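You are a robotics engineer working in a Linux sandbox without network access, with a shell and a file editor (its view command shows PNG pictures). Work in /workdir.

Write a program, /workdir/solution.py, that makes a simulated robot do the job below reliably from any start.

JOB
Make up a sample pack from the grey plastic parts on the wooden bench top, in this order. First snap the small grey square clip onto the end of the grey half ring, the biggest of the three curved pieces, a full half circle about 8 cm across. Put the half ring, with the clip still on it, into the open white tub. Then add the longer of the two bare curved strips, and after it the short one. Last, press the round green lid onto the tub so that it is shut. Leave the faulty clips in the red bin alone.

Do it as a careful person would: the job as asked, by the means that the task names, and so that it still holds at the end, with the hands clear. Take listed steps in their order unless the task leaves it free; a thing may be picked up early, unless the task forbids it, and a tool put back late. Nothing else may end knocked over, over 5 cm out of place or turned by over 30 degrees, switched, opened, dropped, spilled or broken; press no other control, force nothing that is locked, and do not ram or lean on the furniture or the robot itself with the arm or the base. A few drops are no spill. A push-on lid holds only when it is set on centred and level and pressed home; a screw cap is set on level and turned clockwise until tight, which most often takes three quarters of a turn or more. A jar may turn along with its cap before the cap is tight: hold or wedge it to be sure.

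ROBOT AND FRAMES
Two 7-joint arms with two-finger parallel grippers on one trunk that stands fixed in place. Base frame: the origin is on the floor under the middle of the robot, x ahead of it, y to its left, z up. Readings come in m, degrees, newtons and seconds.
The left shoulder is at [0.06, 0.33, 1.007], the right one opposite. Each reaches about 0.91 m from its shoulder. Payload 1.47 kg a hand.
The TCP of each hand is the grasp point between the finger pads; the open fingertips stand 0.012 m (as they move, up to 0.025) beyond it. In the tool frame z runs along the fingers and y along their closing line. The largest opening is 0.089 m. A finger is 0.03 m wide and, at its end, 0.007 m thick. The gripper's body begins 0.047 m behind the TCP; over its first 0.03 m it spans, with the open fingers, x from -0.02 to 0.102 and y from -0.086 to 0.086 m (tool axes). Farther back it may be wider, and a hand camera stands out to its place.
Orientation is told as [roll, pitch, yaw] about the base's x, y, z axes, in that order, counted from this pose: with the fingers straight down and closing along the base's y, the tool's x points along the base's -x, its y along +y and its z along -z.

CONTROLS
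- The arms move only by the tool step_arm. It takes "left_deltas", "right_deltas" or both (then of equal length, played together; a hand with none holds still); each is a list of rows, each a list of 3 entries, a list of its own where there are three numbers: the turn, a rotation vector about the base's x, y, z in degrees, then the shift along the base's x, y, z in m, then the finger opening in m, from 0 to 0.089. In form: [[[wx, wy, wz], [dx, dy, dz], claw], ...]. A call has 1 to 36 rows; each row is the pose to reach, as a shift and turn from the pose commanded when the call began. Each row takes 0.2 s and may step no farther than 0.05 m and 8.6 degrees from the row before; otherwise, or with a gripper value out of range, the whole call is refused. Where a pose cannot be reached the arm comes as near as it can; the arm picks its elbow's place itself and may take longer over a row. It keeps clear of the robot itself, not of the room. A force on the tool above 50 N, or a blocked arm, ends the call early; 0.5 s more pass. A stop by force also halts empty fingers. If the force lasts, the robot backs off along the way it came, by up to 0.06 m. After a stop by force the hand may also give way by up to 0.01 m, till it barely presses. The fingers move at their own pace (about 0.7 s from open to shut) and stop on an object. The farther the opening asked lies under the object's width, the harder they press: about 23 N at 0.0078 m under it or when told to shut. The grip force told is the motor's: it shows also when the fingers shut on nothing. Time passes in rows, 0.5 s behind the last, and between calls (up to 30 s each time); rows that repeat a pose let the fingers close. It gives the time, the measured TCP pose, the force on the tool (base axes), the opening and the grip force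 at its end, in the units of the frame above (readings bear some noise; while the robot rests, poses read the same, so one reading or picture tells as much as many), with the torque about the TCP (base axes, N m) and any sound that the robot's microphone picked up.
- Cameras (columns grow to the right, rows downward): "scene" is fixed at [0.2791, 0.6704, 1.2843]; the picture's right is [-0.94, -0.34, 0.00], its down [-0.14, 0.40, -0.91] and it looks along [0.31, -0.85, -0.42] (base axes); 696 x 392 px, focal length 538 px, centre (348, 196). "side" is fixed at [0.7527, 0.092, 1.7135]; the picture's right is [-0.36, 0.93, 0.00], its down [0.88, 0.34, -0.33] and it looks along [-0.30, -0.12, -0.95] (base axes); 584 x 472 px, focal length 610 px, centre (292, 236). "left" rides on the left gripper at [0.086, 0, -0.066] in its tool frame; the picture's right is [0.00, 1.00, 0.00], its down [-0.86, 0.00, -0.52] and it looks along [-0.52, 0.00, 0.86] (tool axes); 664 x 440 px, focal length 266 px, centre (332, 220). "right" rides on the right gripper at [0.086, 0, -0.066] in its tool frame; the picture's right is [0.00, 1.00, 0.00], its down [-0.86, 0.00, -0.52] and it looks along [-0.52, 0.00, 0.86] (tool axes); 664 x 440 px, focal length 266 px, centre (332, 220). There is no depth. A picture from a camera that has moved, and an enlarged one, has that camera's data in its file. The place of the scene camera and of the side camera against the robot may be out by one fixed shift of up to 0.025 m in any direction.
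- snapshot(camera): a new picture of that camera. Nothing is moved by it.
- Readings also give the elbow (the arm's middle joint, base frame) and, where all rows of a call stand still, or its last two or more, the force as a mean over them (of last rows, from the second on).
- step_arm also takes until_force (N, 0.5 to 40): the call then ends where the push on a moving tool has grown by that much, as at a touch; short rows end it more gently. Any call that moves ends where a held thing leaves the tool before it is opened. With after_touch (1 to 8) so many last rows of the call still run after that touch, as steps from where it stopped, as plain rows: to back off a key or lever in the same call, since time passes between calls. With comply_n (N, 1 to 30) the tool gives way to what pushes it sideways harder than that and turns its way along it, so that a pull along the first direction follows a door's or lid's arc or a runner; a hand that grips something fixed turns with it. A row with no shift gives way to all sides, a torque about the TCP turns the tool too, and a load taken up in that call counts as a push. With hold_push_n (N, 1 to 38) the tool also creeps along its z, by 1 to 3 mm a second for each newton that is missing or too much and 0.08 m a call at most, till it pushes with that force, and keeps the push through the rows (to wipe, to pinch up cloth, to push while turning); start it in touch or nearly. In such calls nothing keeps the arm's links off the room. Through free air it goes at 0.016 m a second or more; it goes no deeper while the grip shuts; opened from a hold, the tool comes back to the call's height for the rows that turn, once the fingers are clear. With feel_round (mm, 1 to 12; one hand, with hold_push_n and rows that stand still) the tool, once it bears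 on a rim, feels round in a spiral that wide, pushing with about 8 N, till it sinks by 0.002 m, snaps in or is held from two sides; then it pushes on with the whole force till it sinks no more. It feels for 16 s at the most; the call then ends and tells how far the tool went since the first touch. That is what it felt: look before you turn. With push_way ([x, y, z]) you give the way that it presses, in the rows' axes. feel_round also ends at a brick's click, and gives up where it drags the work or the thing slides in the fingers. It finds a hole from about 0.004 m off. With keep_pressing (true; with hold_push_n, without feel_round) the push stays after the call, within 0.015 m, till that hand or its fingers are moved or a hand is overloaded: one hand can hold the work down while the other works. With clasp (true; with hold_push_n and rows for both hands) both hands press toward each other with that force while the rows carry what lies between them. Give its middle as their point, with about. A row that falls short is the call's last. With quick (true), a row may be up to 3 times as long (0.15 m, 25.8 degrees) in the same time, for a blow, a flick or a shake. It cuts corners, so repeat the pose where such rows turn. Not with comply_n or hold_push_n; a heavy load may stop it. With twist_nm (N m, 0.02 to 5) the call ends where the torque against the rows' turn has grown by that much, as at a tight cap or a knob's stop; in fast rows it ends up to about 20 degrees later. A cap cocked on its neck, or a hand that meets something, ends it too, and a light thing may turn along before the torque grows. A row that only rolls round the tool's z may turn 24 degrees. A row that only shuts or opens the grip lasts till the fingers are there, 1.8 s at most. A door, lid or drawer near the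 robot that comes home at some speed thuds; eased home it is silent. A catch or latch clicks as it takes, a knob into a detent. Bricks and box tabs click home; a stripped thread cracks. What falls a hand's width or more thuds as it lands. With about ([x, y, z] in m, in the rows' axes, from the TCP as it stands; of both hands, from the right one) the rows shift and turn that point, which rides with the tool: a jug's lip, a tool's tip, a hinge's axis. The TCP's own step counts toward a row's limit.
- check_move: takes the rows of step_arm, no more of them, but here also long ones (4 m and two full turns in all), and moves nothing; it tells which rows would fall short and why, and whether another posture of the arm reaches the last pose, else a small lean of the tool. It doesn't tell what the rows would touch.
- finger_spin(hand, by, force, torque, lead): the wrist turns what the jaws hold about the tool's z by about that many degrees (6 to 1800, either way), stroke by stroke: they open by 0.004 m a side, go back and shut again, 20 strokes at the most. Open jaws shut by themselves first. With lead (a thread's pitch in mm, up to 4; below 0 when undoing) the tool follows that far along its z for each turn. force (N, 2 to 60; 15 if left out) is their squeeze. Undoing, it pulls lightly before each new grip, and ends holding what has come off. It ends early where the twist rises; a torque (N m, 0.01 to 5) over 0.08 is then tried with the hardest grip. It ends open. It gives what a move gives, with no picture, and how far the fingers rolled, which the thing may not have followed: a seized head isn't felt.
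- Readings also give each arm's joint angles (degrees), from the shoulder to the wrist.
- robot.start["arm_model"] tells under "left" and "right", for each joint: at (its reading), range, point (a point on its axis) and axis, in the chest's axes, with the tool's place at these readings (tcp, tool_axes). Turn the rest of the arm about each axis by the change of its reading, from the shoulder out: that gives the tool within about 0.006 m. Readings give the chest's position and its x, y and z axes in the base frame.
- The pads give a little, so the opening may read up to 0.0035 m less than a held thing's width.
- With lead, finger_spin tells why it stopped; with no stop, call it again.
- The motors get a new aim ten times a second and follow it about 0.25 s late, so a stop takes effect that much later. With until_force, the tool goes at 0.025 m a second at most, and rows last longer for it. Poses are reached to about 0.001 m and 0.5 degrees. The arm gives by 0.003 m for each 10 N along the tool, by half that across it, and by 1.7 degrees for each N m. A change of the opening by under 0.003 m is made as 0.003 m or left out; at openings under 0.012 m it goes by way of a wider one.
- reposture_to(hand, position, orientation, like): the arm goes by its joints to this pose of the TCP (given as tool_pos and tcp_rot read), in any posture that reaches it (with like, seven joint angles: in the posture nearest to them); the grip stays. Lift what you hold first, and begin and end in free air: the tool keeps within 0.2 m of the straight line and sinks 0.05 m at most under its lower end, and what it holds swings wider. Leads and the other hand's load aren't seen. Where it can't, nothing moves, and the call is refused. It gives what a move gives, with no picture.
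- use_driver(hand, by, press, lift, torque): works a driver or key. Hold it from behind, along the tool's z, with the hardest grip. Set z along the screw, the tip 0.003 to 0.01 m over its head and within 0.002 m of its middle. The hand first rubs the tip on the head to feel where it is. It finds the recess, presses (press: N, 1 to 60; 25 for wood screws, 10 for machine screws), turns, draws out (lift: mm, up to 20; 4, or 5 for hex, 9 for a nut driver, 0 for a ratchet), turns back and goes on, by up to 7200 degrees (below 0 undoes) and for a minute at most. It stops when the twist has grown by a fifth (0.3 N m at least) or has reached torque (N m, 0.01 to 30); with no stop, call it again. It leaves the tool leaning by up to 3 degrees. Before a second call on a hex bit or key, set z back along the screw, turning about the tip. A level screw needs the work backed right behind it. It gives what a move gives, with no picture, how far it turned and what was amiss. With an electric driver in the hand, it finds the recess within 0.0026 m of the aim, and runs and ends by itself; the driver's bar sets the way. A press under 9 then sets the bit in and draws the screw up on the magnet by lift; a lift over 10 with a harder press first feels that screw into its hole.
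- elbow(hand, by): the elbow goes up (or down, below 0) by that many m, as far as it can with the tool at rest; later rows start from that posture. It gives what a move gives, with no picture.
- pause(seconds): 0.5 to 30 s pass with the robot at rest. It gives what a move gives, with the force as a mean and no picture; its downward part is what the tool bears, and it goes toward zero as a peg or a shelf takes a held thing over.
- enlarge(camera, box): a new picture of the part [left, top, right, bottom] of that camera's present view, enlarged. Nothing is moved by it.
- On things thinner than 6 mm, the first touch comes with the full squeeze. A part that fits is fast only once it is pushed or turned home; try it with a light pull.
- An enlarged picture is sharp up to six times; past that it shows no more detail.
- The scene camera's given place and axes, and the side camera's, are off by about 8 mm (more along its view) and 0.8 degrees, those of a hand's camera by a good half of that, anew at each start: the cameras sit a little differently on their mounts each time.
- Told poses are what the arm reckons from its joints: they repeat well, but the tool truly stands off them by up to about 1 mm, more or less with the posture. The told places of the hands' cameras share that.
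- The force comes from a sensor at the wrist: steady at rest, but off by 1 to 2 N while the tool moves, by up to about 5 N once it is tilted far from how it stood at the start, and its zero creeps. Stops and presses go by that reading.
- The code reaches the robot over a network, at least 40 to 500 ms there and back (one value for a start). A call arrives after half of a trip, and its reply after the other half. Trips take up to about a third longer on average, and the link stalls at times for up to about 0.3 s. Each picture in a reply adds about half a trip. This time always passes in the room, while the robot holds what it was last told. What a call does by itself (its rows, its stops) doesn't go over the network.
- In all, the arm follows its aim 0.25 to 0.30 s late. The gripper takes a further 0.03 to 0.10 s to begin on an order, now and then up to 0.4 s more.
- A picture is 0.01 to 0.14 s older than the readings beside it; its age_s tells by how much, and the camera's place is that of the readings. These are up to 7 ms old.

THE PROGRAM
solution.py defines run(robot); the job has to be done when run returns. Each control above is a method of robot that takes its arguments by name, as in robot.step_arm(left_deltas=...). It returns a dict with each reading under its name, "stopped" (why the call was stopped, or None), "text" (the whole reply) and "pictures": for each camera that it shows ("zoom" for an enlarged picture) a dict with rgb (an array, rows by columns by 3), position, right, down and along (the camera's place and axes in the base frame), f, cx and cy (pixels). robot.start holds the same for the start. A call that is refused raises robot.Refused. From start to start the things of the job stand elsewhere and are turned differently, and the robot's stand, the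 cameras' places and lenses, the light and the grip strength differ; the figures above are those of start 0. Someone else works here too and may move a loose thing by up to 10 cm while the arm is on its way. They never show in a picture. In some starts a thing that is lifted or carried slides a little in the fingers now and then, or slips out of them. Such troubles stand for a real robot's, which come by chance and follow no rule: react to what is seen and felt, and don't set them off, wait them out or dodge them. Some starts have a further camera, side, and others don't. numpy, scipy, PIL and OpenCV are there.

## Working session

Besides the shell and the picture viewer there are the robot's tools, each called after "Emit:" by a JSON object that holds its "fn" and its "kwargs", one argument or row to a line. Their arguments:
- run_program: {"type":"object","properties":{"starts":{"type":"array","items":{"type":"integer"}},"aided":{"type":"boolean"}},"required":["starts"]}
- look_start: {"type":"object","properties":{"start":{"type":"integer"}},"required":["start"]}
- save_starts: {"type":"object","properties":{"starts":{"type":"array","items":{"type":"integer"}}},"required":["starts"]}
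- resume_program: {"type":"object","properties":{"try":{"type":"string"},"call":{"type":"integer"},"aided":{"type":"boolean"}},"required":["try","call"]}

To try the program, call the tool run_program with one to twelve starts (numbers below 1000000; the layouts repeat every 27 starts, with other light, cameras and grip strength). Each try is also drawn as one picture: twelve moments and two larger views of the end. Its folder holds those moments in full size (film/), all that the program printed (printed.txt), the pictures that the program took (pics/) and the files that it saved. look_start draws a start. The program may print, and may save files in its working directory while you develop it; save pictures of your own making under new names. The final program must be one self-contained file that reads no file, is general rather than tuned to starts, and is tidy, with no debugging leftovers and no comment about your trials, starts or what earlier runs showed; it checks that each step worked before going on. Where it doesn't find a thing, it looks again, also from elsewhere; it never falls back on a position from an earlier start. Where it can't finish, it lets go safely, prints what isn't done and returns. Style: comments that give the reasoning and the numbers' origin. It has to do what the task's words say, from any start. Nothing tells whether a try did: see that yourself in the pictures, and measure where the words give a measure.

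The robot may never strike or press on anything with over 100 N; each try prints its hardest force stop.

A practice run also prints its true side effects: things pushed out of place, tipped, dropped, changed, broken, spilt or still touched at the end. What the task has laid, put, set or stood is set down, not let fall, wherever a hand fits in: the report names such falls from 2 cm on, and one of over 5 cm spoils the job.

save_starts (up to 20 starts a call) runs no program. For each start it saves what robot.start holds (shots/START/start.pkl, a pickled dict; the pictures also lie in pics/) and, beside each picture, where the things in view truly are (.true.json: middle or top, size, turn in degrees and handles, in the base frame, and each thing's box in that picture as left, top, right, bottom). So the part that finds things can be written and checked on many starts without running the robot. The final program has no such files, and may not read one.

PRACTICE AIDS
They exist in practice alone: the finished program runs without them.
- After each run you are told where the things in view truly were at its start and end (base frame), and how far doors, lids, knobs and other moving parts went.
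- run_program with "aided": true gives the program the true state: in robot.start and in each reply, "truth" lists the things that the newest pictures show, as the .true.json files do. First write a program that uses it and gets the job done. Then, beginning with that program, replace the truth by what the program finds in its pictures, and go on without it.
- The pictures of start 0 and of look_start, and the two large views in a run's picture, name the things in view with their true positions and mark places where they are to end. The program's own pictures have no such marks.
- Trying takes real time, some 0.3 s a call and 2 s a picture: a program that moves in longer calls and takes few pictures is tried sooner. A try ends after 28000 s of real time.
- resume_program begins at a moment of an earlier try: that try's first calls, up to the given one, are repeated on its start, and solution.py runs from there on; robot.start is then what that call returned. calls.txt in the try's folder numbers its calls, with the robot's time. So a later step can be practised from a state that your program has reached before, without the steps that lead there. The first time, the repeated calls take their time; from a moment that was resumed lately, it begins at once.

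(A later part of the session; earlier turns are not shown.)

```bash
cd /workdir && cat src/40_find.py src/50_model.py src/60_grips.py
```

```text
# ---------------------------------------------------------------- finding things in wide views

def grown(mask, cells):
    return cv2.distanceTransform(np.uint8(~mask), cv2.DIST_L2, 5) <= cells


def shrunk(mask, cells):
    return ~grown(~mask, cells)


def grey_map(views, wood, grid, z):
    """How grey small things on bare wood look at height z, over all views that see past big things.

    Things amid something big, like the clips in the red bin, do not show in it.
    """
    points, mm = grid.points(z), 0.001 / grid.cell
    total, count = np.zeros(grid.shape, np.float32), np.zeros(grid.shape, np.float32)
    for view in views:
        bare = view.sample(woodness(view, wood[view.hand]), points) > 0.5
        big = grown(~grown(shrunk(bare, 3.0 * mm), 15.0 * mm), 16.0 * mm)
        warm = view.sample(shades(view), points)[..., 1]
        around = cv2.blur(warm * bare, (41, 41)) / (cv2.blur(np.float32(bare), (41, 41)) + 1e-3)
        # A near view shows a 1.4 mm edge much better than a far one.
        weight = ~big * np.float32(np.linalg.norm(points - view.camera.p, axis=-1) ** -4)
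        total += weight * np.clip((around - warm) / 0.3, 0.0, 1.0)
        count += weight
    return total / (count + 20.0)


def stencil(part):
    """Points that must look grey and points that must not, about the part's own middle."""
    if part is CLIP:
        return np.concatenate([circle(0.005, 8), np.zeros((1, 3))]), circle(0.014, 12)
    points, along, inward = part.stations(np.linspace(0.001 - part.TAIL, part.length - 0.001, 24))
    ends = part.stations([-part.TAIL - 0.006, part.length + 0.006])[0]
    off = np.concatenate([points[::3] + 0.007 * inward[::3], points[::3] - 0.007 * inward[::3], ends, ends])
    return points - part.middle, off - part.middle


def find_part(part, grey, grid, z):
    """The best place for a part in a grey map, and how well it fits there (about 1 at best)."""
    on, off = stencil(part)
    grey = np.minimum(cv2.GaussianBlur(grey, (0, 0), 0.8) / (0.8 if part is CLIP else 0.45), 1.0)
    spots = np.argwhere(grey > 0.5)
    spots = spots[::len(spots) // 3000 + 1]
    if not len(spots):
        return None, 0.0
    turns = [np.eye(3)] if part is CLIP else [turn(EZ, yaw) @ turn(EX, roll)
                                              for yaw in range(0, 360, 3) for roll in (0, 180)]
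    scores = []
    for R in turns:
        a, b = [sample(grey, (spots[:, None] + (q @ R.T)[:, :2] / grid.cell)[..., ::-1]) for q in (on, off)]
        scores.append(a.mean(1) - b.mean(1))
    k, i = np.unravel_index(np.argmax(scores), np.shape(scores))
    return Pose(grid.point(spots[i], z + part.HIGH / 2.0), turns[k]) * Pose(-part.middle), float(scores[k][i])


def coloured(thing, view, wood):
    """1 where a view has the colour of the tub or of the lid, reckoned from the wood's."""
    warm, green = np.moveaxis(shades(view)[..., 1:] - wood, -1, 0)
    if thing is TUB:
        return np.float32((np.abs(warm + 0.40) < 0.22) & (np.abs(green) < 0.12))
    return np.float32((green > 0.12) & (warm < -0.4) & (warm > -0.9 - green))


def find_round(thing, views, wood, spots):
    """The tub or the lid: in every view, its colour fills its outline and ends there."""
    masks = [np.dstack([coloured(thing, v, wood[v.hand]), np.ones(v.rgb.shape[:2], np.float32)])
             * past_fingers(v)[..., None] for v in views]
    # A coarse first sieve; glare can pale the middle, so it samples a circle well out from there.
    sieve = spots[:, None] + circle(0.8 * thing.foot, 8) + EZ * (0.2 * thing.LOW + 0.8 * thing.HIGH)
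    sieve = sum(v.sample(m, sieve).mean(1) for v, m in zip(views, masks))
    spots = spots[sieve[:, 0] > 0.6 * sieve[:, 1] + 0.05]
    if not len(spots):
        return None, 0.0
    inside, outside = np.zeros((2, len(spots), 2))
    for view, mask in zip(views, masks):
        points, out = thing.outline(view.camera.p - spots, 24)
        weight = np.linalg.norm(spots - view.camera.p, axis=1)[:, None] ** -2
        inside += weight * view.sample(mask, spots[:, None] + points - 0.005 * out).mean(1)
        outside += weight * view.sample(mask, spots[:, None] + points + 0.008 * out).mean(1)
    # The added 1 is the weight of a tenth of an outline seen from 0.3 m: a glimpse proves nothing.
    scores = inside[:, 0] / (inside[:, 1] + 1.0) - outside[:, 0] / (outside[:, 1] + 1e-6)
    return Pose(spots[scores.argmax()]), float(scores.max())


def sharpen(part, view, pose, wood):
    """Turns a rough pose of the ring or the clip into an exact one, with the right end foremost."""
    if part is RING:
        twins = [best_of([view], RING, twin, (4, 4, 0, 0, 0, 9), (0.5, 0.5, 1, 1, 1, 1), RING.frame(RING.halfway))
                 for twin in RING.twins(pose)]
        fits = [fit([view], RING, twin, [3, 3, 0.5, 2, 2, 3]) for twin in twins]
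        log('ring twins', [(round(f[1], 2), round(support(view, RING, f[0]), 3)) for f in fits])  #DEV
        pose, share = max(fits, key=lambda found: support(view, RING, found[0]))
    else:
        middle = Pose(CLIP.middle)
        pose = best_of([view], CLIP, pose, (3, 3, 0, 0, 0, 90), (0.33, 0.33, 1, 1, 1, 3), middle)
        if pose.inv()(view.camera.p)[0] < 0.0:
            pose = pose * middle * Pose(R=turn(EZ, 180.0)) * middle.inv()
        pose, share = fit([view], CLIP, pose, [2, 2, 0.5, 0.5, 0.5, 3])
        # Wood shows through the mouth, where the closed end shows grey.
        warm = view.sample(shades(view), pose([(-0.0008, y, -0.0006) for y in np.linspace(-0.003, 0.003, 7)]
                                              + [(x, 0.0, 0.0017) for x in np.linspace(-0.011, -0.003, 7)]))[:, 1]
        log('clip', share, warm[:7].mean() - warm[7:].mean(), wood[0] - warm[7:].mean(), pose.inv()(view.camera.p))  #DEV
        if warm[:7].mean() - warm[7:].mean() < 0.72 * (wood[0] - warm[7:].mean()):
            pose = pose * middle * Pose(R=turn(EZ, 180.0)) * middle.inv()
    if share < 0.5:
        raise Trouble(f"what lies there does not look like the {part.name}")
    return pose


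# ---------------------------------------------------------------- what stands where

SAFE = 0.095  # a hand this far over the bench clears the tub, the bins and the stamp (0.078 m)


class Bench:
    """The bench top as a set of views showed it: its outline, its obstacles, the job's things."""

    def __init__(self, z, wood, views, things):
        self.z, self.wood, self.grid = z, wood, Grid(*AHEAD, 0.003)
        # A ray that ends on bare wood is free all along, so each view cuts the obstacles down.
        high = np.full(self.grid.shape, SAFE - 0.01, np.float32)
        for view in views:
            bare = cv2.erode(woodness(view, wood[view.hand]), None)
            for h in np.arange(0.0, SAFE - 0.01, 0.01):
                high[(view.sample(bare, self.grid.points(z + h)) > 0.5) & (high > h)] = h
        self.inland = self.behind_edge(views)
        self.fixed = cv2.morphologyEx(high * (self.inland > 0.01), cv2.MORPH_OPEN, np.ones((3, 3), np.uint8))
        self.place = self.find(things, views, AHEAD)
        # The job's things will move, so they are kept apart from the rest.
        for thing, pose in self.place.items():
            self.fixed[self.covered(thing, pose, self.grid, 0.012)] = 0.0

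    def behind_edge(self, views):
        """How far each cell lies behind the front edge, where most views begin to show wood.

        A robust line is fitted, because the wooden shelf below shows past a part of the edge.
        """
        points = self.grid.points(self.z)
        bare = shrunk(sum(v.sample(woodness(v, self.wood[v.hand]), points) for v in views)
                      > 0.7 * sum(v.sample(past_fingers(v), points) for v in views) + 0.3, 1)
        columns = np.flatnonzero(bare.any(0))
        if len(columns) < 50:
            raise Trouble("no wooden bench top is to be seen")
        slope, front = siegelslopes(bare.argmax(0)[columns], columns)
        i, j = np.indices(self.grid.shape)
        return np.float32((i - front - slope * j) * self.grid.cell)

    @staticmethod
    def covered(thing, pose, grid, margin=0.0):
        mask = np.zeros(grid.shape, np.uint8)
        for pixel in grid.pixels(pose(thing.posts)):
            cv2.circle(mask, np.int32(pixel.round()), round((thing.POST + margin) / grid.cell), 1, -1)
        return mask > 0

    def find(self, things, views, area):
        """Poses of those things that the views show in an area; big strips go before small ones."""
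        found, grid = {}, Grid(*area, 0.001)
        if any(not isinstance(thing, Round) for thing in things):
            grey = grey_map(views, self.wood, grid, self.z + 0.005)
            grey *= self.at(self.inland, grid.points(self.z)) > 0.0
        for thing in things:
            if isinstance(thing, Round):
                spots = Grid(*area, 0.003).points(self.z)
                pose, score = find_round(thing, views, self.wood, spots[self.at(self.inland, spots) > 0.01])
                # A far tub has the pale wall behind half of its outline and scores only 0.5.
                if score > (0.33 if thing is TUB else 0.6):
                    found[thing] = fit(views, thing, pose, [5, 5, 0.1, 0.01, 0.01, 0.01])[0]
            else:
                pose, score = find_part(thing, grey, grid, self.z)
                if score > 0.68:  # the right part scores over 0.85, a smaller one up to 0.6
                    found[thing] = pose
                    grey[self.covered(thing, pose, grid, 0.003)] = 0.0
            log('find', thing.name, score, ps(found[thing]) if thing in found else None)  #DEV
        return found

    def at(self, image, points):
        return sample(image, self.grid.pixels(points))

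    def middle(self, thing):
        if thing not in self.place:
            raise Trouble(f"the {thing.name} is not to be seen")
        return self.place[thing](thing.middle)

    def heights(self, *without):
        high = self.fixed.copy()
        for thing, pose in self.place.items():
            if thing not in without:
                high = np.maximum(high, self.covered(thing, pose, self.grid) * np.float32(thing.HIGH))
        return high

    def room(self, *without):
        """A function that tells how far, sideways, points are from whatever reaches their height."""
        high, step = self.heights(*without), 0.005
        free = np.array([cv2.distanceTransform(np.uint8(high <= max(h - 0.003, 0.0)), cv2.DIST_L2, 5)
                         for h in np.arange(0.0, SAFE + step, step)])
        free = np.minimum(free * self.grid.cell, 0.2)

        def distance(points):
            cells = np.concatenate([(points[..., 2:] - self.z) // step,
                                    self.grid.pixels(points)[..., ::-1].round()], -1)
            return free[tuple(np.moveaxis(np.clip(cells, 0, np.array(free.shape) - 1).astype(int), -1, 0))]

        return distance

    def spots(self, radius, *without):
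        """Places on the bench with this much bare wood round them, 0.02 m apart."""
        spots = self.grid.points(self.z)[::7, ::7].reshape(-1, 3)
        return spots[np.minimum(self.room(*without)(spots), self.at(self.inland, spots)) > radius]


# ---------------------------------------------------------------- grips

PAD = 0.016                                         # half the width of a finger pad
OPEN = {RING: 0.020, LONG: 0.022, SHORT: 0.022, CLIP: 0.026, TUB: 0.030}  # 6 mm and more to spare
CRADLE = 0.050                                      # the opening to push the tub or the lid with
RELEASE = 0.013                                     # the fingers go straight to no smaller opening
# The ring is held 38 degrees from its tail: far enough to leave the clip's hand room, and at an
# angle that turns much of the push along the tail into a push against a pad.
RING_GRIP = RING.frame(RING.radius * np.radians(38.0))
# The clip with its mouth at the tail's tip, in the ring's frame: its slots face outward.
MATE = Pose([RING.TAIL, 0.0, 0.0], np.column_stack([-EX, -EZ, -EY]))
RING_AND_CLIP = np.concatenate([RING.posts + EZ * RING.HIGH / 2.0, RING.posts - EZ * RING.HIGH / 2.0,
                                corners(((-0.001, -0.0022, -0.0073), (0.0145, 0.0022, 0.0073)))])


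def pinch(spot, yaw, pitch=0.0):
    """Pads on the bench at a spot; leaning, they touch it with one corner, near that spot."""
    R = downward(yaw, pitch)
    return Pose(spot - R @ [np.clip(pitch / 30.0, -0.7, 0.7) * PAD, 0.0, TIP]
                + EZ * (1.0 - min(abs(pitch) / 30.0, 0.7)) * PAD * np.sin(np.radians(abs(pitch))), R)


def proper_grips(part, pose, z):
    """The upright grips from which the job can go on, with the camera on the end that matters."""
    if part is CLIP:
        # 18 mm behind the mouth, the pads hold the side rails and leave 2 mm of the mouth free.
        at, ways = pose * Pose([-0.018, 0.0, 0.0]), (180.0,)
    else:
        # Flat pads on a curve close 2.1 mm inside it: half the bulge over their width.
        at = pose * (RING_GRIP if part is RING else part.frame(part.halfway)) * Pose([0.0, 0.0021, 0.0])
        ways = (180.0,) if part is RING else (0.0, 180.0)
    return [pinch(np.append(at.p[:2], z), heading(at.R[:, 0]) + way) for way in ways]


def rough_grips(part, pose, z):
    """Any grips, leaning too, that will do to move a part that lies too far off or hemmed in."""
    if part is CLIP:
        frames = [pose * Pose(CLIP.middle, turn(EZ, yaw)) for yaw in (0.0, 90.0)]
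    else:
        frames = [pose * part.frame(part.halfway + s * part.length) * Pose([0.0, 0.001, 0.0])
                  for s in (0.0, -0.15, 0.15, -0.3, 0.3)]
    return [pinch(np.append(at.p[:2], z), heading(at.R[:, 0]) + way, pitch)
            for at in frames for way in (0.0, 180.0) for pitch in (0.0, -15.0, 15.0, -30.0, 30.0)]


def wall_grip(foot, yaw, side):
    """A pinch on the tub's wall with the fingers leaning 35 degrees toward yaw, for a long reach.

    The pads follow the wall's slope of 5.3 degrees and take its upper 20 mm, evenly about its middle.
    """
    out = level(yaw + 90.0 * side)
    return Pose(foot + 0.048 * out - 0.0076 * level(yaw) + EZ * (TUB.HIGH + 0.010),
                turn(np.cross(EZ, out), 5.3) @ downward(yaw + 180.0, -35.0))


def cradle(thing, foot, way, lean):
    """Fingertips CRADLE apart and just over the bench, touching a round thing to push it along way.

    Two points of touch keep it from wandering off the line, and from turning.
    """
    R = downward(way + 180.0, -lean)
    height = 0.003 + 2.0 * PAD * np.sin(np.radians(lean))  # of the pads' leading corners
    radius = LID.top if thing is LID else np.interp(height, (0.0, TUB.HIGH), (TUB.foot, TUB.top))
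    touch = foot - np.sqrt(radius ** 2 - CRADLE ** 2 / 4.0) * level(way) + EZ * height
    return Pose(touch - R @ [PAD, 0.0, TIP - 0.002], R)


def clasp(foot, out, flip):
    """The backs of shut fingers against the lid's edge on one side; it is too wide for one hand.

    Leaning out by 12 degrees keeps the two wrists apart. The fingers' backs lie 5 mm from their middle.
    """
    R = turn(np.cross(EZ, out), 12.0) @ downward(heading(out) + 90.0 * flip)
    return Pose(foot + (LID.top + 0.005) * out + EZ * 0.002 - TIP * R[:, 2], R)


def deepest(load):
    """The tool's pose, from the tub's foot, that brings a load (points, tool frame) lowest in it.

    The finger links are wider than the tub. Leaning lets one of them sink in beside the load,
    and brings the ring's free end down on the floor.
    """
    best = (np.inf, None)
    offsets = np.stack(np.meshgrid(np.arange(-6, 7), np.arange(-6, 7), 0), -1).reshape(-1, 3) * 0.0015
    for roll in np.arange(-21.0, 22.0, 3.0):
        R = turn(EX, roll) @ DOWN
        points = np.concatenate([load, hand_points(RELEASE)]) @ R.T
        centre, _ = cv2.minEnclosingCircle(np.float32(points[:len(load), :2] * 1000.0))
        shifts = offsets - np.append(centre, 0.0) / 1000.0
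        out = np.linalg.norm(points[:, :2] + shifts[:, None, :2], axis=-1) + 0.0025  # margin to the wall
        floor = np.interp(out, (TUB.foot - 0.001, TUB.top - 0.001), (0.003, TUB.HIGH))
        shifts[:, 2] = (floor - points[:, 2]).max(1)
        cost = shifts[:, 2] + points[:len(load), 2].mean() + 0.05 * np.linalg.norm(offsets, axis=1)
        cost += abs(roll) * 1e-4  # 10 degrees of lean must gain a millimetre
        best = min(best, (cost.min(), Pose(shifts[cost.argmin()], R)), key=lambda pair: pair[0])
    return best[1]


def about(point, yaw):
    """A turn about the upright through a point."""
    return Pose(point, turn(EZ, yaw)) * Pose(-point)


def best(options):
    """Of tuples that begin with a score, the one with the highest."""
    return max(options, key=lambda option: option[0], default=(-1.0, None))
```

```bash
cd /workdir && cat src/70_worker.py
```

```text
# ---------------------------------------------------------------- moving, looking, taking

# Where the hands go to look over the bench: x, y (to the hand's own side), height, yaw, pitch.
# Turning and leaning between the pictures is what lets them show how the cameras are mounted.
SWEEP = ((0.60, 0.20, 0.17, 15, 0), (0.60, 0.15, 0.15, 90, 0),
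         (0.55, 0.20, 0.16, 165, -25), (0.56, 0.20, 0.15, 50, -25))
FARTHER = ((0.52, 0.42, 0.18, 60, 0), (0.62, 0.26, 0.15, 150, -25), (0.68, 0.14, 0.16, 150, -25),
           (0.50, 0.17, 0.25, 90, 0))


class Worker:
    """The two hands at the bench, with what they know of it."""

    def __init__(self, robot):
        self.rig = Rig(robot)
        self.z = self.wood = self.bench = None
        self.loose = [RING, LONG, SHORT, CLIP, TUB, LID]  # what is neither packed nor fixed on yet
        self.held = self.rig.held

    def above(self, hand, pose):
        """The pose raised, if need be, till the hand and its load clear everything on the bench."""
        points = hand_points(RELEASE)
        if hand in self.held:
            thing, grip = self.held[hand]
            points = np.concatenate([points, grip(thing.posts)])
        return pose.shifted(EZ * max(self.z + SAFE - pose(points)[:, 2].min(), 0.0))

    def rise(self, *hands):
        goals = {h: self.above(h, self.rig.pose(h)) for h in hands}
        goals = {h: goal for h, goal in goals.items() if not goal.near(self.rig.pose(h), 0.008, 1.0)}
        if goals:
            self.rig.move(goals, step=0.02)

    def fly(self, hand, goal):
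        """Up, across, and down only as long as nothing is touched."""
        if not self.rig.pose(hand).near(goal, 0.02, 10.0):
            self.rise(hand)
            self.rig.travel(hand, self.above(hand, goal))
        if not self.rig.pose(hand).near(goal, 0.002, 1.0) and not self.rig.go(hand, goal, until_force=5.0):
            raise Trouble("something is in the hand's way")

    def park(self, hand):
        """Takes a hand out of the other's way; a loaded one waits over bare wood, not over the floor."""
        goal = Pose([0.42, 0.42 * SIDE[hand], self.z + 0.22], downward(90.0 * SIDE[hand]))
        if hand in self.held:
            spots, room = self.bench.spots(0.02), self.bench.room()
            spots = spots[np.abs(spots[:, 1] - 0.25 * SIDE[hand]) < 0.03]
            bare = np.minimum(room(spots), self.bench.at(self.bench.inland, spots) - 0.03)
            poses = [self.above(hand, Pose(spot, goal.R)) for spot in spots]
            goal = best([(min(b, 3.0 * self.ease(hand, pose)), pose) for b, pose in zip(bare, poses)]
                        + [(-1.0, goal)])[1]
        if not self.rig.pose(hand).near(goal, 0.05, 20.0):
            self.fly(hand, goal)
        # Left alone, an arm's elbow drifts outward till its shoulder joints reach their stops.
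        if hand not in self.held and abs(self.rig.joints(hand)[2]) > 45.0:
            self.rig.unwind(hand, goal)

    def ease(self, hand, pose):
        return min(self.rig.arm[hand].ease(pose), self.rig.arm[hand].ease(self.above(hand, pose)) + 0.015)

    def free(self):
        return [h for h in HANDS if h not in self.held]

    def nearer(self, thing):
        """The free hand whose shoulder is nearer to a thing."""
        point = self.bench.middle(thing)
        return min(self.free(), key=lambda h: np.linalg.norm(point - self.rig.arm[h].shoulder))

    # ------------------------------------------------------------ looking

    def sweep(self, stands):
        views = []
        self.rig.claw = dict.fromkeys(HANDS, WIDE)
        for x, y, height, yaw, pitch in stands:
            goals = {h: Pose([x, y * SIDE[h], self.z + height], downward(yaw * SIDE[h], pitch)) for h in HANDS}
            self.rig.move(goals)
            views += [self.rig.look(h) for h in HANDS]
        return views

    def feel_bench(self, views, z):
        """The bench's height by touch, one hand after the other on the barest wood under each."""
        grid, heights = Grid((0.50, -0.26), (0.68, 0.26), 0.003), []
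        points = grid.points(z)
        bare = np.minimum(*[v.sample(woodness(v, self.wood[v.hand]) + 1.0 - past_fingers(v), points)
                            for v in views])
        room = cv2.distanceTransform(np.pad(np.uint8(bare > 0.5), 1), cv2.DIST_L2, 5)[1:-1, 1:-1]
        self.rig.claw = dict.fromkeys(HANDS, 0.0)
        for hand in HANDS:
            start = self.rig.pose(hand)
            spot = points.reshape(-1, 3)[np.argmax(room * (points[..., 1] * SIDE[hand] > 0.0))]
            touch = pinch(spot, 45.0 * SIDE[hand])
            self.rig.go(hand, touch.shifted(EZ * 0.11))
            # The pictures give the height to about 25 mm; the last part goes slowly.
            if (self.rig.go(hand, touch.shifted(EZ * 0.035), until_force=4.0)
                    and not self.rig.go(hand, touch.shifted(-EZ * 0.035), step=0.002, until_force=3.0)):
                self.rig.rest()
                heights.append(self.rig.pose(hand).p[2] - TIP)
            self.rig.go(hand, touch.shifted(EZ * 0.14))
            self.rig.go(hand, start)
        log('touch', z, heights)  #DEV
        if not heights:
            raise Trouble("the bench top cannot be felt")
        return float(np.mean(heights) if np.ptp(heights) < 0.003 else min(heights))

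    def survey(self):
        """Looks over the whole bench; the first time, also finds its height and the cameras' mounts."""
        rig, first = self.rig, self.z is None
        rig.claw = dict.fromkeys(HANDS, WIDE)
        for hand in HANDS:
            if not first:
                self.park(hand)
        for hand in HANDS:
            ready = Pose([0.45, 0.17 * SIDE[hand], rig.arm[hand].shoulder[2] + 0.12], downward(20.0 * SIDE[hand]))
            rig.travel(hand, ready)
            if abs(rig.joints(hand)[2]) > 25.0:
                rig.unwind(hand, ready)
        high = [rig.look(h) for h in HANDS]
        if first:
            self.wood = {v.hand: wood_colour([v]) for v in high}
            self.z = self.feel_bench(high, rough_height(high, self.wood))
        views = self.sweep(SWEEP)
        if first:
            self.wood = {h: wood_colour([v for v in views if v.hand == h]) for h in HANDS}
            rig.mount = calibrate(views, self.wood, self.z)
            for view in high:
                view.remount(rig.mount[view.hand])
        self.bench = Bench(self.z, self.wood, views + high, self.loose)
        if len(self.bench.place) < len(self.loose):
            self.bench = Bench(self.z, self.wood, views + high + self.sweep(FARTHER), self.loose)

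    def vantage(self, hand, point):
        """An easy pose, turned little from the present one, that has a point in view before the fingers."""
        arm, options = self.rig.arm[hand], []
        sight = Pose(self.rig.mount[hand].p, turn(EY, -20.0))
        for yaw, lean in itertools.product(range(0, 360, 15), (0.0, 10.0, 20.0, 30.0, 45.0)):
            R = turn(np.cross(point - arm.shoulder, EZ), lean) @ downward(yaw)
            pose, ray = Pose(point - R @ sight.p, R), R @ sight.R[:, 2]
            pose = pose.shifted(ray * (self.above(hand, pose).p[2] - pose.p[2]) / ray[2])
            cost = np.linalg.norm(rotvec(R @ self.rig.pose(hand).R.T)) * 1e-5 + (1.0 + ray[2]) * 0.15
            options.append((min(arm.ease(pose), 0.004) * 10.0 - cost, pose))
        return best(options)[1]

    def examine(self, hand, thing, stand=None):
        """Looks at a thing from above and notes where it is now; it may have been moved."""
        for _ in range(3):
            was = self.bench.middle(thing)
            self.park(OTHER[hand])
            self.fly(hand, self.above(hand, stand) if stand else self.vantage(hand, was + EZ * thing.HIGH / 2.0))
            view = self.rig.look(hand)
            found = self.bench.find([thing], [view], (was - 0.17, was + 0.17))
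            if not found and not stand:
                raise Trouble(f"the {thing.name} is no longer where it was")
            self.bench.place.update(found)
            if found and np.linalg.norm(self.bench.middle(thing) - was) < 0.02:
                if thing in (RING, CLIP):
                    zoomed = self.rig.zoom(hand, was, 6.0 if thing is CLIP else 2.5)
                    self.bench.place[thing] = sharpen(thing, zoomed, found[thing], self.wood[hand])
                return view
            stand = None
        raise Trouble(f"the {thing.name} does not stay in one place")

    # ------------------------------------------------------------ taking and setting down

    def rate(self, hand, pose, opening, room):
        """The least margin, in reach, wrist roll or room round the hand; below 0 the pose is out."""
        return min(self.ease(hand, pose), room(pose(hand_points(opening))).min() - 0.004, 0.02)

    def take(self, hand, thing, grip):
        """Goes down on a thing from above and shuts the fingers on it."""
        rig = self.rig
        rig.claw[hand] = OPEN[thing]
        self.fly(hand, grip.shifted(EZ * 0.010))
        rig.go(hand, grip.shifted(-EZ * (0.0 if thing is TUB else 0.003)), step=0.002, until_force=3.0)
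        if rig.pose(hand).p[2] > grip.p[2] + 0.003:
            raise Trouble(f"the fingers did not get down beside the {thing.name}")
        rig.grip(hand, 0.0)
        self.held[hand] = (thing, grip.inv() * self.bench.place.pop(thing))
        rig.check_holds()

    def set_down(self, hand, goal):
        """Lowers what a hand holds from above a pose till it stands, lets go and rises."""
        rig = self.rig
        thing, grip = self.held[hand]
        if rig.go(hand, goal.shifted(EZ * 0.008), until_force=3.0):
            rig.go(hand, goal.shifted(-EZ * 0.008), step=0.002, until_force=2.5)
        rig.grip(hand, OPEN[thing])
        self.bench.place[thing] = Pose(np.append(rig.pose(hand).p[:2], goal.p[2]), goal.R) * grip
        del self.held[hand]
        self.rise(hand)

    def lay_aside(self, hand, hands=HANDS, carried=None):
        """A move that brings a part to open wood where one of hands can grip it properly; its margin."""
        part, pose, grip = carried
        room, middle = self.bench.room(part), pose(part.middle)
        spots = self.bench.spots(0.02 + np.linalg.norm(part.posts - part.middle, axis=1).max(), part)
        spots = spots[np.argsort(np.linalg.norm(spots - self.rig.arm[hands[0]].shoulder, axis=1).clip(0.62)
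                                 + 0.3 * np.linalg.norm(spots - middle, axis=1) - room(spots).clip(0, 0.07))]
        moves = [Pose((spot - middle) * (1, 1, 0)) * about(middle, yaw)
                 for spot in spots[:24:2] for yaw in (0, 45, -45, 90, -90, 135, -135, 180)]
        return best((min(self.rate(hand, move * grip, OPEN[part], room) + 0.01,
                         max(self.rate(h, g, OPEN[part], room) for h in hands
                             for g in proper_grips(part, move * pose, self.z))) - 1e-5 * k, move)
                    for k, move in enumerate(moves))

    def bring_near(self, part, hands):
        """Moves a part that cannot be gripped properly where it lies to where one of hands can."""
        room, pose = self.bench.room(part), self.bench.place[part]
        margin, carrier, grip = best((self.rate(h, g, OPEN[part], room) - 0.03 * (1.0 + g.R[2, 2]), h, g)
                                     for h in self.free() for g in rough_grips(part, pose, self.z))
        gain, move = self.lay_aside(carrier, hands, (part, pose, grip))
        log('bring_near', part.name, carrier, margin, gain)  #DEV
        if min(margin, gain) < -0.008:
            raise Trouble(f"the {part.name} lies where the fingers cannot get at it")
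        self.park(OTHER[carrier])
        self.take(carrier, part, grip)
        self.rise(carrier)
        self.rig.travel(carrier, self.above(carrier, move * grip))
        self.set_down(carrier, move * grip)

    def best_grip(self, part, hands):
        self.bench.middle(part)
        room = self.bench.room(part)
        return best((self.rate(h, g, OPEN[part], room) + 1e-3 * self.rig.arm[h].ease(g), h, g)
                    for h in hands for g in proper_grips(part, self.bench.place[part], self.z))

    def line_up(self, part, hands):
        """Ends above a proper grip on a part, as it has just been seen; gives the hand and the grip."""
        for _ in range(7):
            margin, hand, grip = self.best_grip(part, hands)
            self.rig.claw[hand] = WIDE if part is RING else OPEN[part]
            if margin < 0.0:
                self.examine(self.nearer(part), part)
                if self.best_grip(part, hands)[0] < 0.0:
                    self.bring_near(part, hands)
                continue
            self.examine(hand, part, grip)
            margin, taker, fresh = self.best_grip(part, hands)
            if margin < 0.0 or taker != hand or not fresh.near(grip, 0.025, 50.0):
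                continue
            if part is not CLIP:
                return hand, fresh
            # Only from low down does the camera see into the mouth.
            self.fly(hand, fresh.shifted(EZ * 0.012))
            view = self.rig.zoom(hand, self.bench.middle(CLIP))
            self.bench.place[CLIP] = sharpen(CLIP, view, self.bench.place[CLIP], self.wood[hand])
            grip = self.best_grip(part, [hand])[2]
            if grip.near(fresh, 0.005, 10.0):
                return hand, grip
        raise Trouble(f"no grip on the {part.name} was found")

    def fetch(self, part, hands):
        """Picks a part up with one of these hands, and tells with which."""
        hand, grip = self.line_up(part, hands)
        self.take(hand, part, grip)
        self.rise(hand)
        return hand

    def let_go(self):
        """Sets down whatever is still held and lifts both hands clear."""
        for hand, (thing, grip) in list(self.held.items()):
            tool = self.rig.pose(hand)
            if thing is TUB:
                self.set_down(hand, tool.shifted(EZ * (self.z - (tool * grip).p[2])))
                continue
            self.park(OTHER[hand])
            self.rise(hand)
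            # Level again as it lay, and about as turned as it is now.
            lying = turn(EZ, heading((tool * grip).R[:, 0])) @ turn(EX, 90.0 - 90.0 * np.sign((tool * grip).R[2, 2]))
            pose = Pose(np.append(tool.p[:2], self.z + thing.HIGH / 2.0), lying)
            goal = self.lay_aside(hand, [hand], (thing, pose, pose * grip.inv()))[1] * pose * grip.inv()
            self.rig.travel(hand, self.above(hand, goal))
            self.set_down(hand, goal)
        self.rise(*HANDS)

    # ------------------------------------------------------------ sliding the tub or the lid

    def push_plan(self, thing, start, end, room):
        """The best way to slide a thing along a straight line: its margin, the hand, its first pose."""
        path, way = np.linspace(start, end, 12), heading(end - start)
        clear = min(room(path).min() - thing.top, self.bench.at(self.bench.inland, path).min() - thing.foot)
        # Leaning fingers pass under the lid's rim and push the tub low down, where it cannot tip.
        poses = [cradle(thing, start, way, lean) for lean in ((0.0,) if thing is LID else (20.0, 30.0, 40.0))]
        return best((min(clear, *[self.rate(hand, pose.shifted(d), CRADLE, room) + 0.004
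                                  for d in (-0.025 * level(way), (end - start) / 2.0, end - start)]), hand, pose)
                    for pose in poses for hand in HANDS)

    def slide(self, thing, end):
        """Slides a thing to within 15 mm of a spot, by way of another if no straight push will do."""
        rig = self.rig
        for _ in range(6):
            start, room, goal = self.bench.middle(thing), self.bench.room(thing), end
            if np.linalg.norm((end - start)[:2]) < 0.015:
                return
            margin, hand, pose = self.push_plan(thing, start, end, room)
            if margin < 0.0:
                vias = self.bench.spots(thing.top + 0.01, thing)[::3]
                legs = np.linalg.norm(vias - start, axis=1), np.linalg.norm(vias - end, axis=1)
                vias = vias[np.argsort(sum(legs) + (np.minimum(*legs) < 0.03))[:40]]
                goal = best([(margin, end)] + [(min(self.push_plan(thing, start, via, room)[0],
                                                    self.push_plan(thing, via, end, room)[0], 0.005), via)
                                               for via in vias])[1]
                margin, hand, pose = self.push_plan(thing, start, goal, room)
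            log('slide', thing.name, hand, margin, start, goal)  #DEV
            if margin < -0.01:
                raise Trouble(f"there is no way to slide the {thing.name}")
            back = 0.025 * unit((start - goal) * (1, 1, 0))
            rig.claw[hand] = CRADLE
            self.examine(hand, thing, pose.shifted(back))
            if np.linalg.norm(self.bench.middle(thing) - start) > 0.008:
                continue
            self.fly(hand, pose.shifted(back))
            rig.go(hand, pose.shifted((goal - start) * (1, 1, 0)), step=0.005, until_force=8.0)
            self.bench.place[thing] = Pose(start + (rig.pose(hand).p - pose.p) * (1, 1, 0))
            rig.shift(hand, back, step=0.01)
            self.examine(hand, thing, rig.pose(hand))
        raise Trouble(f"the {thing.name} did not get to its place")
```

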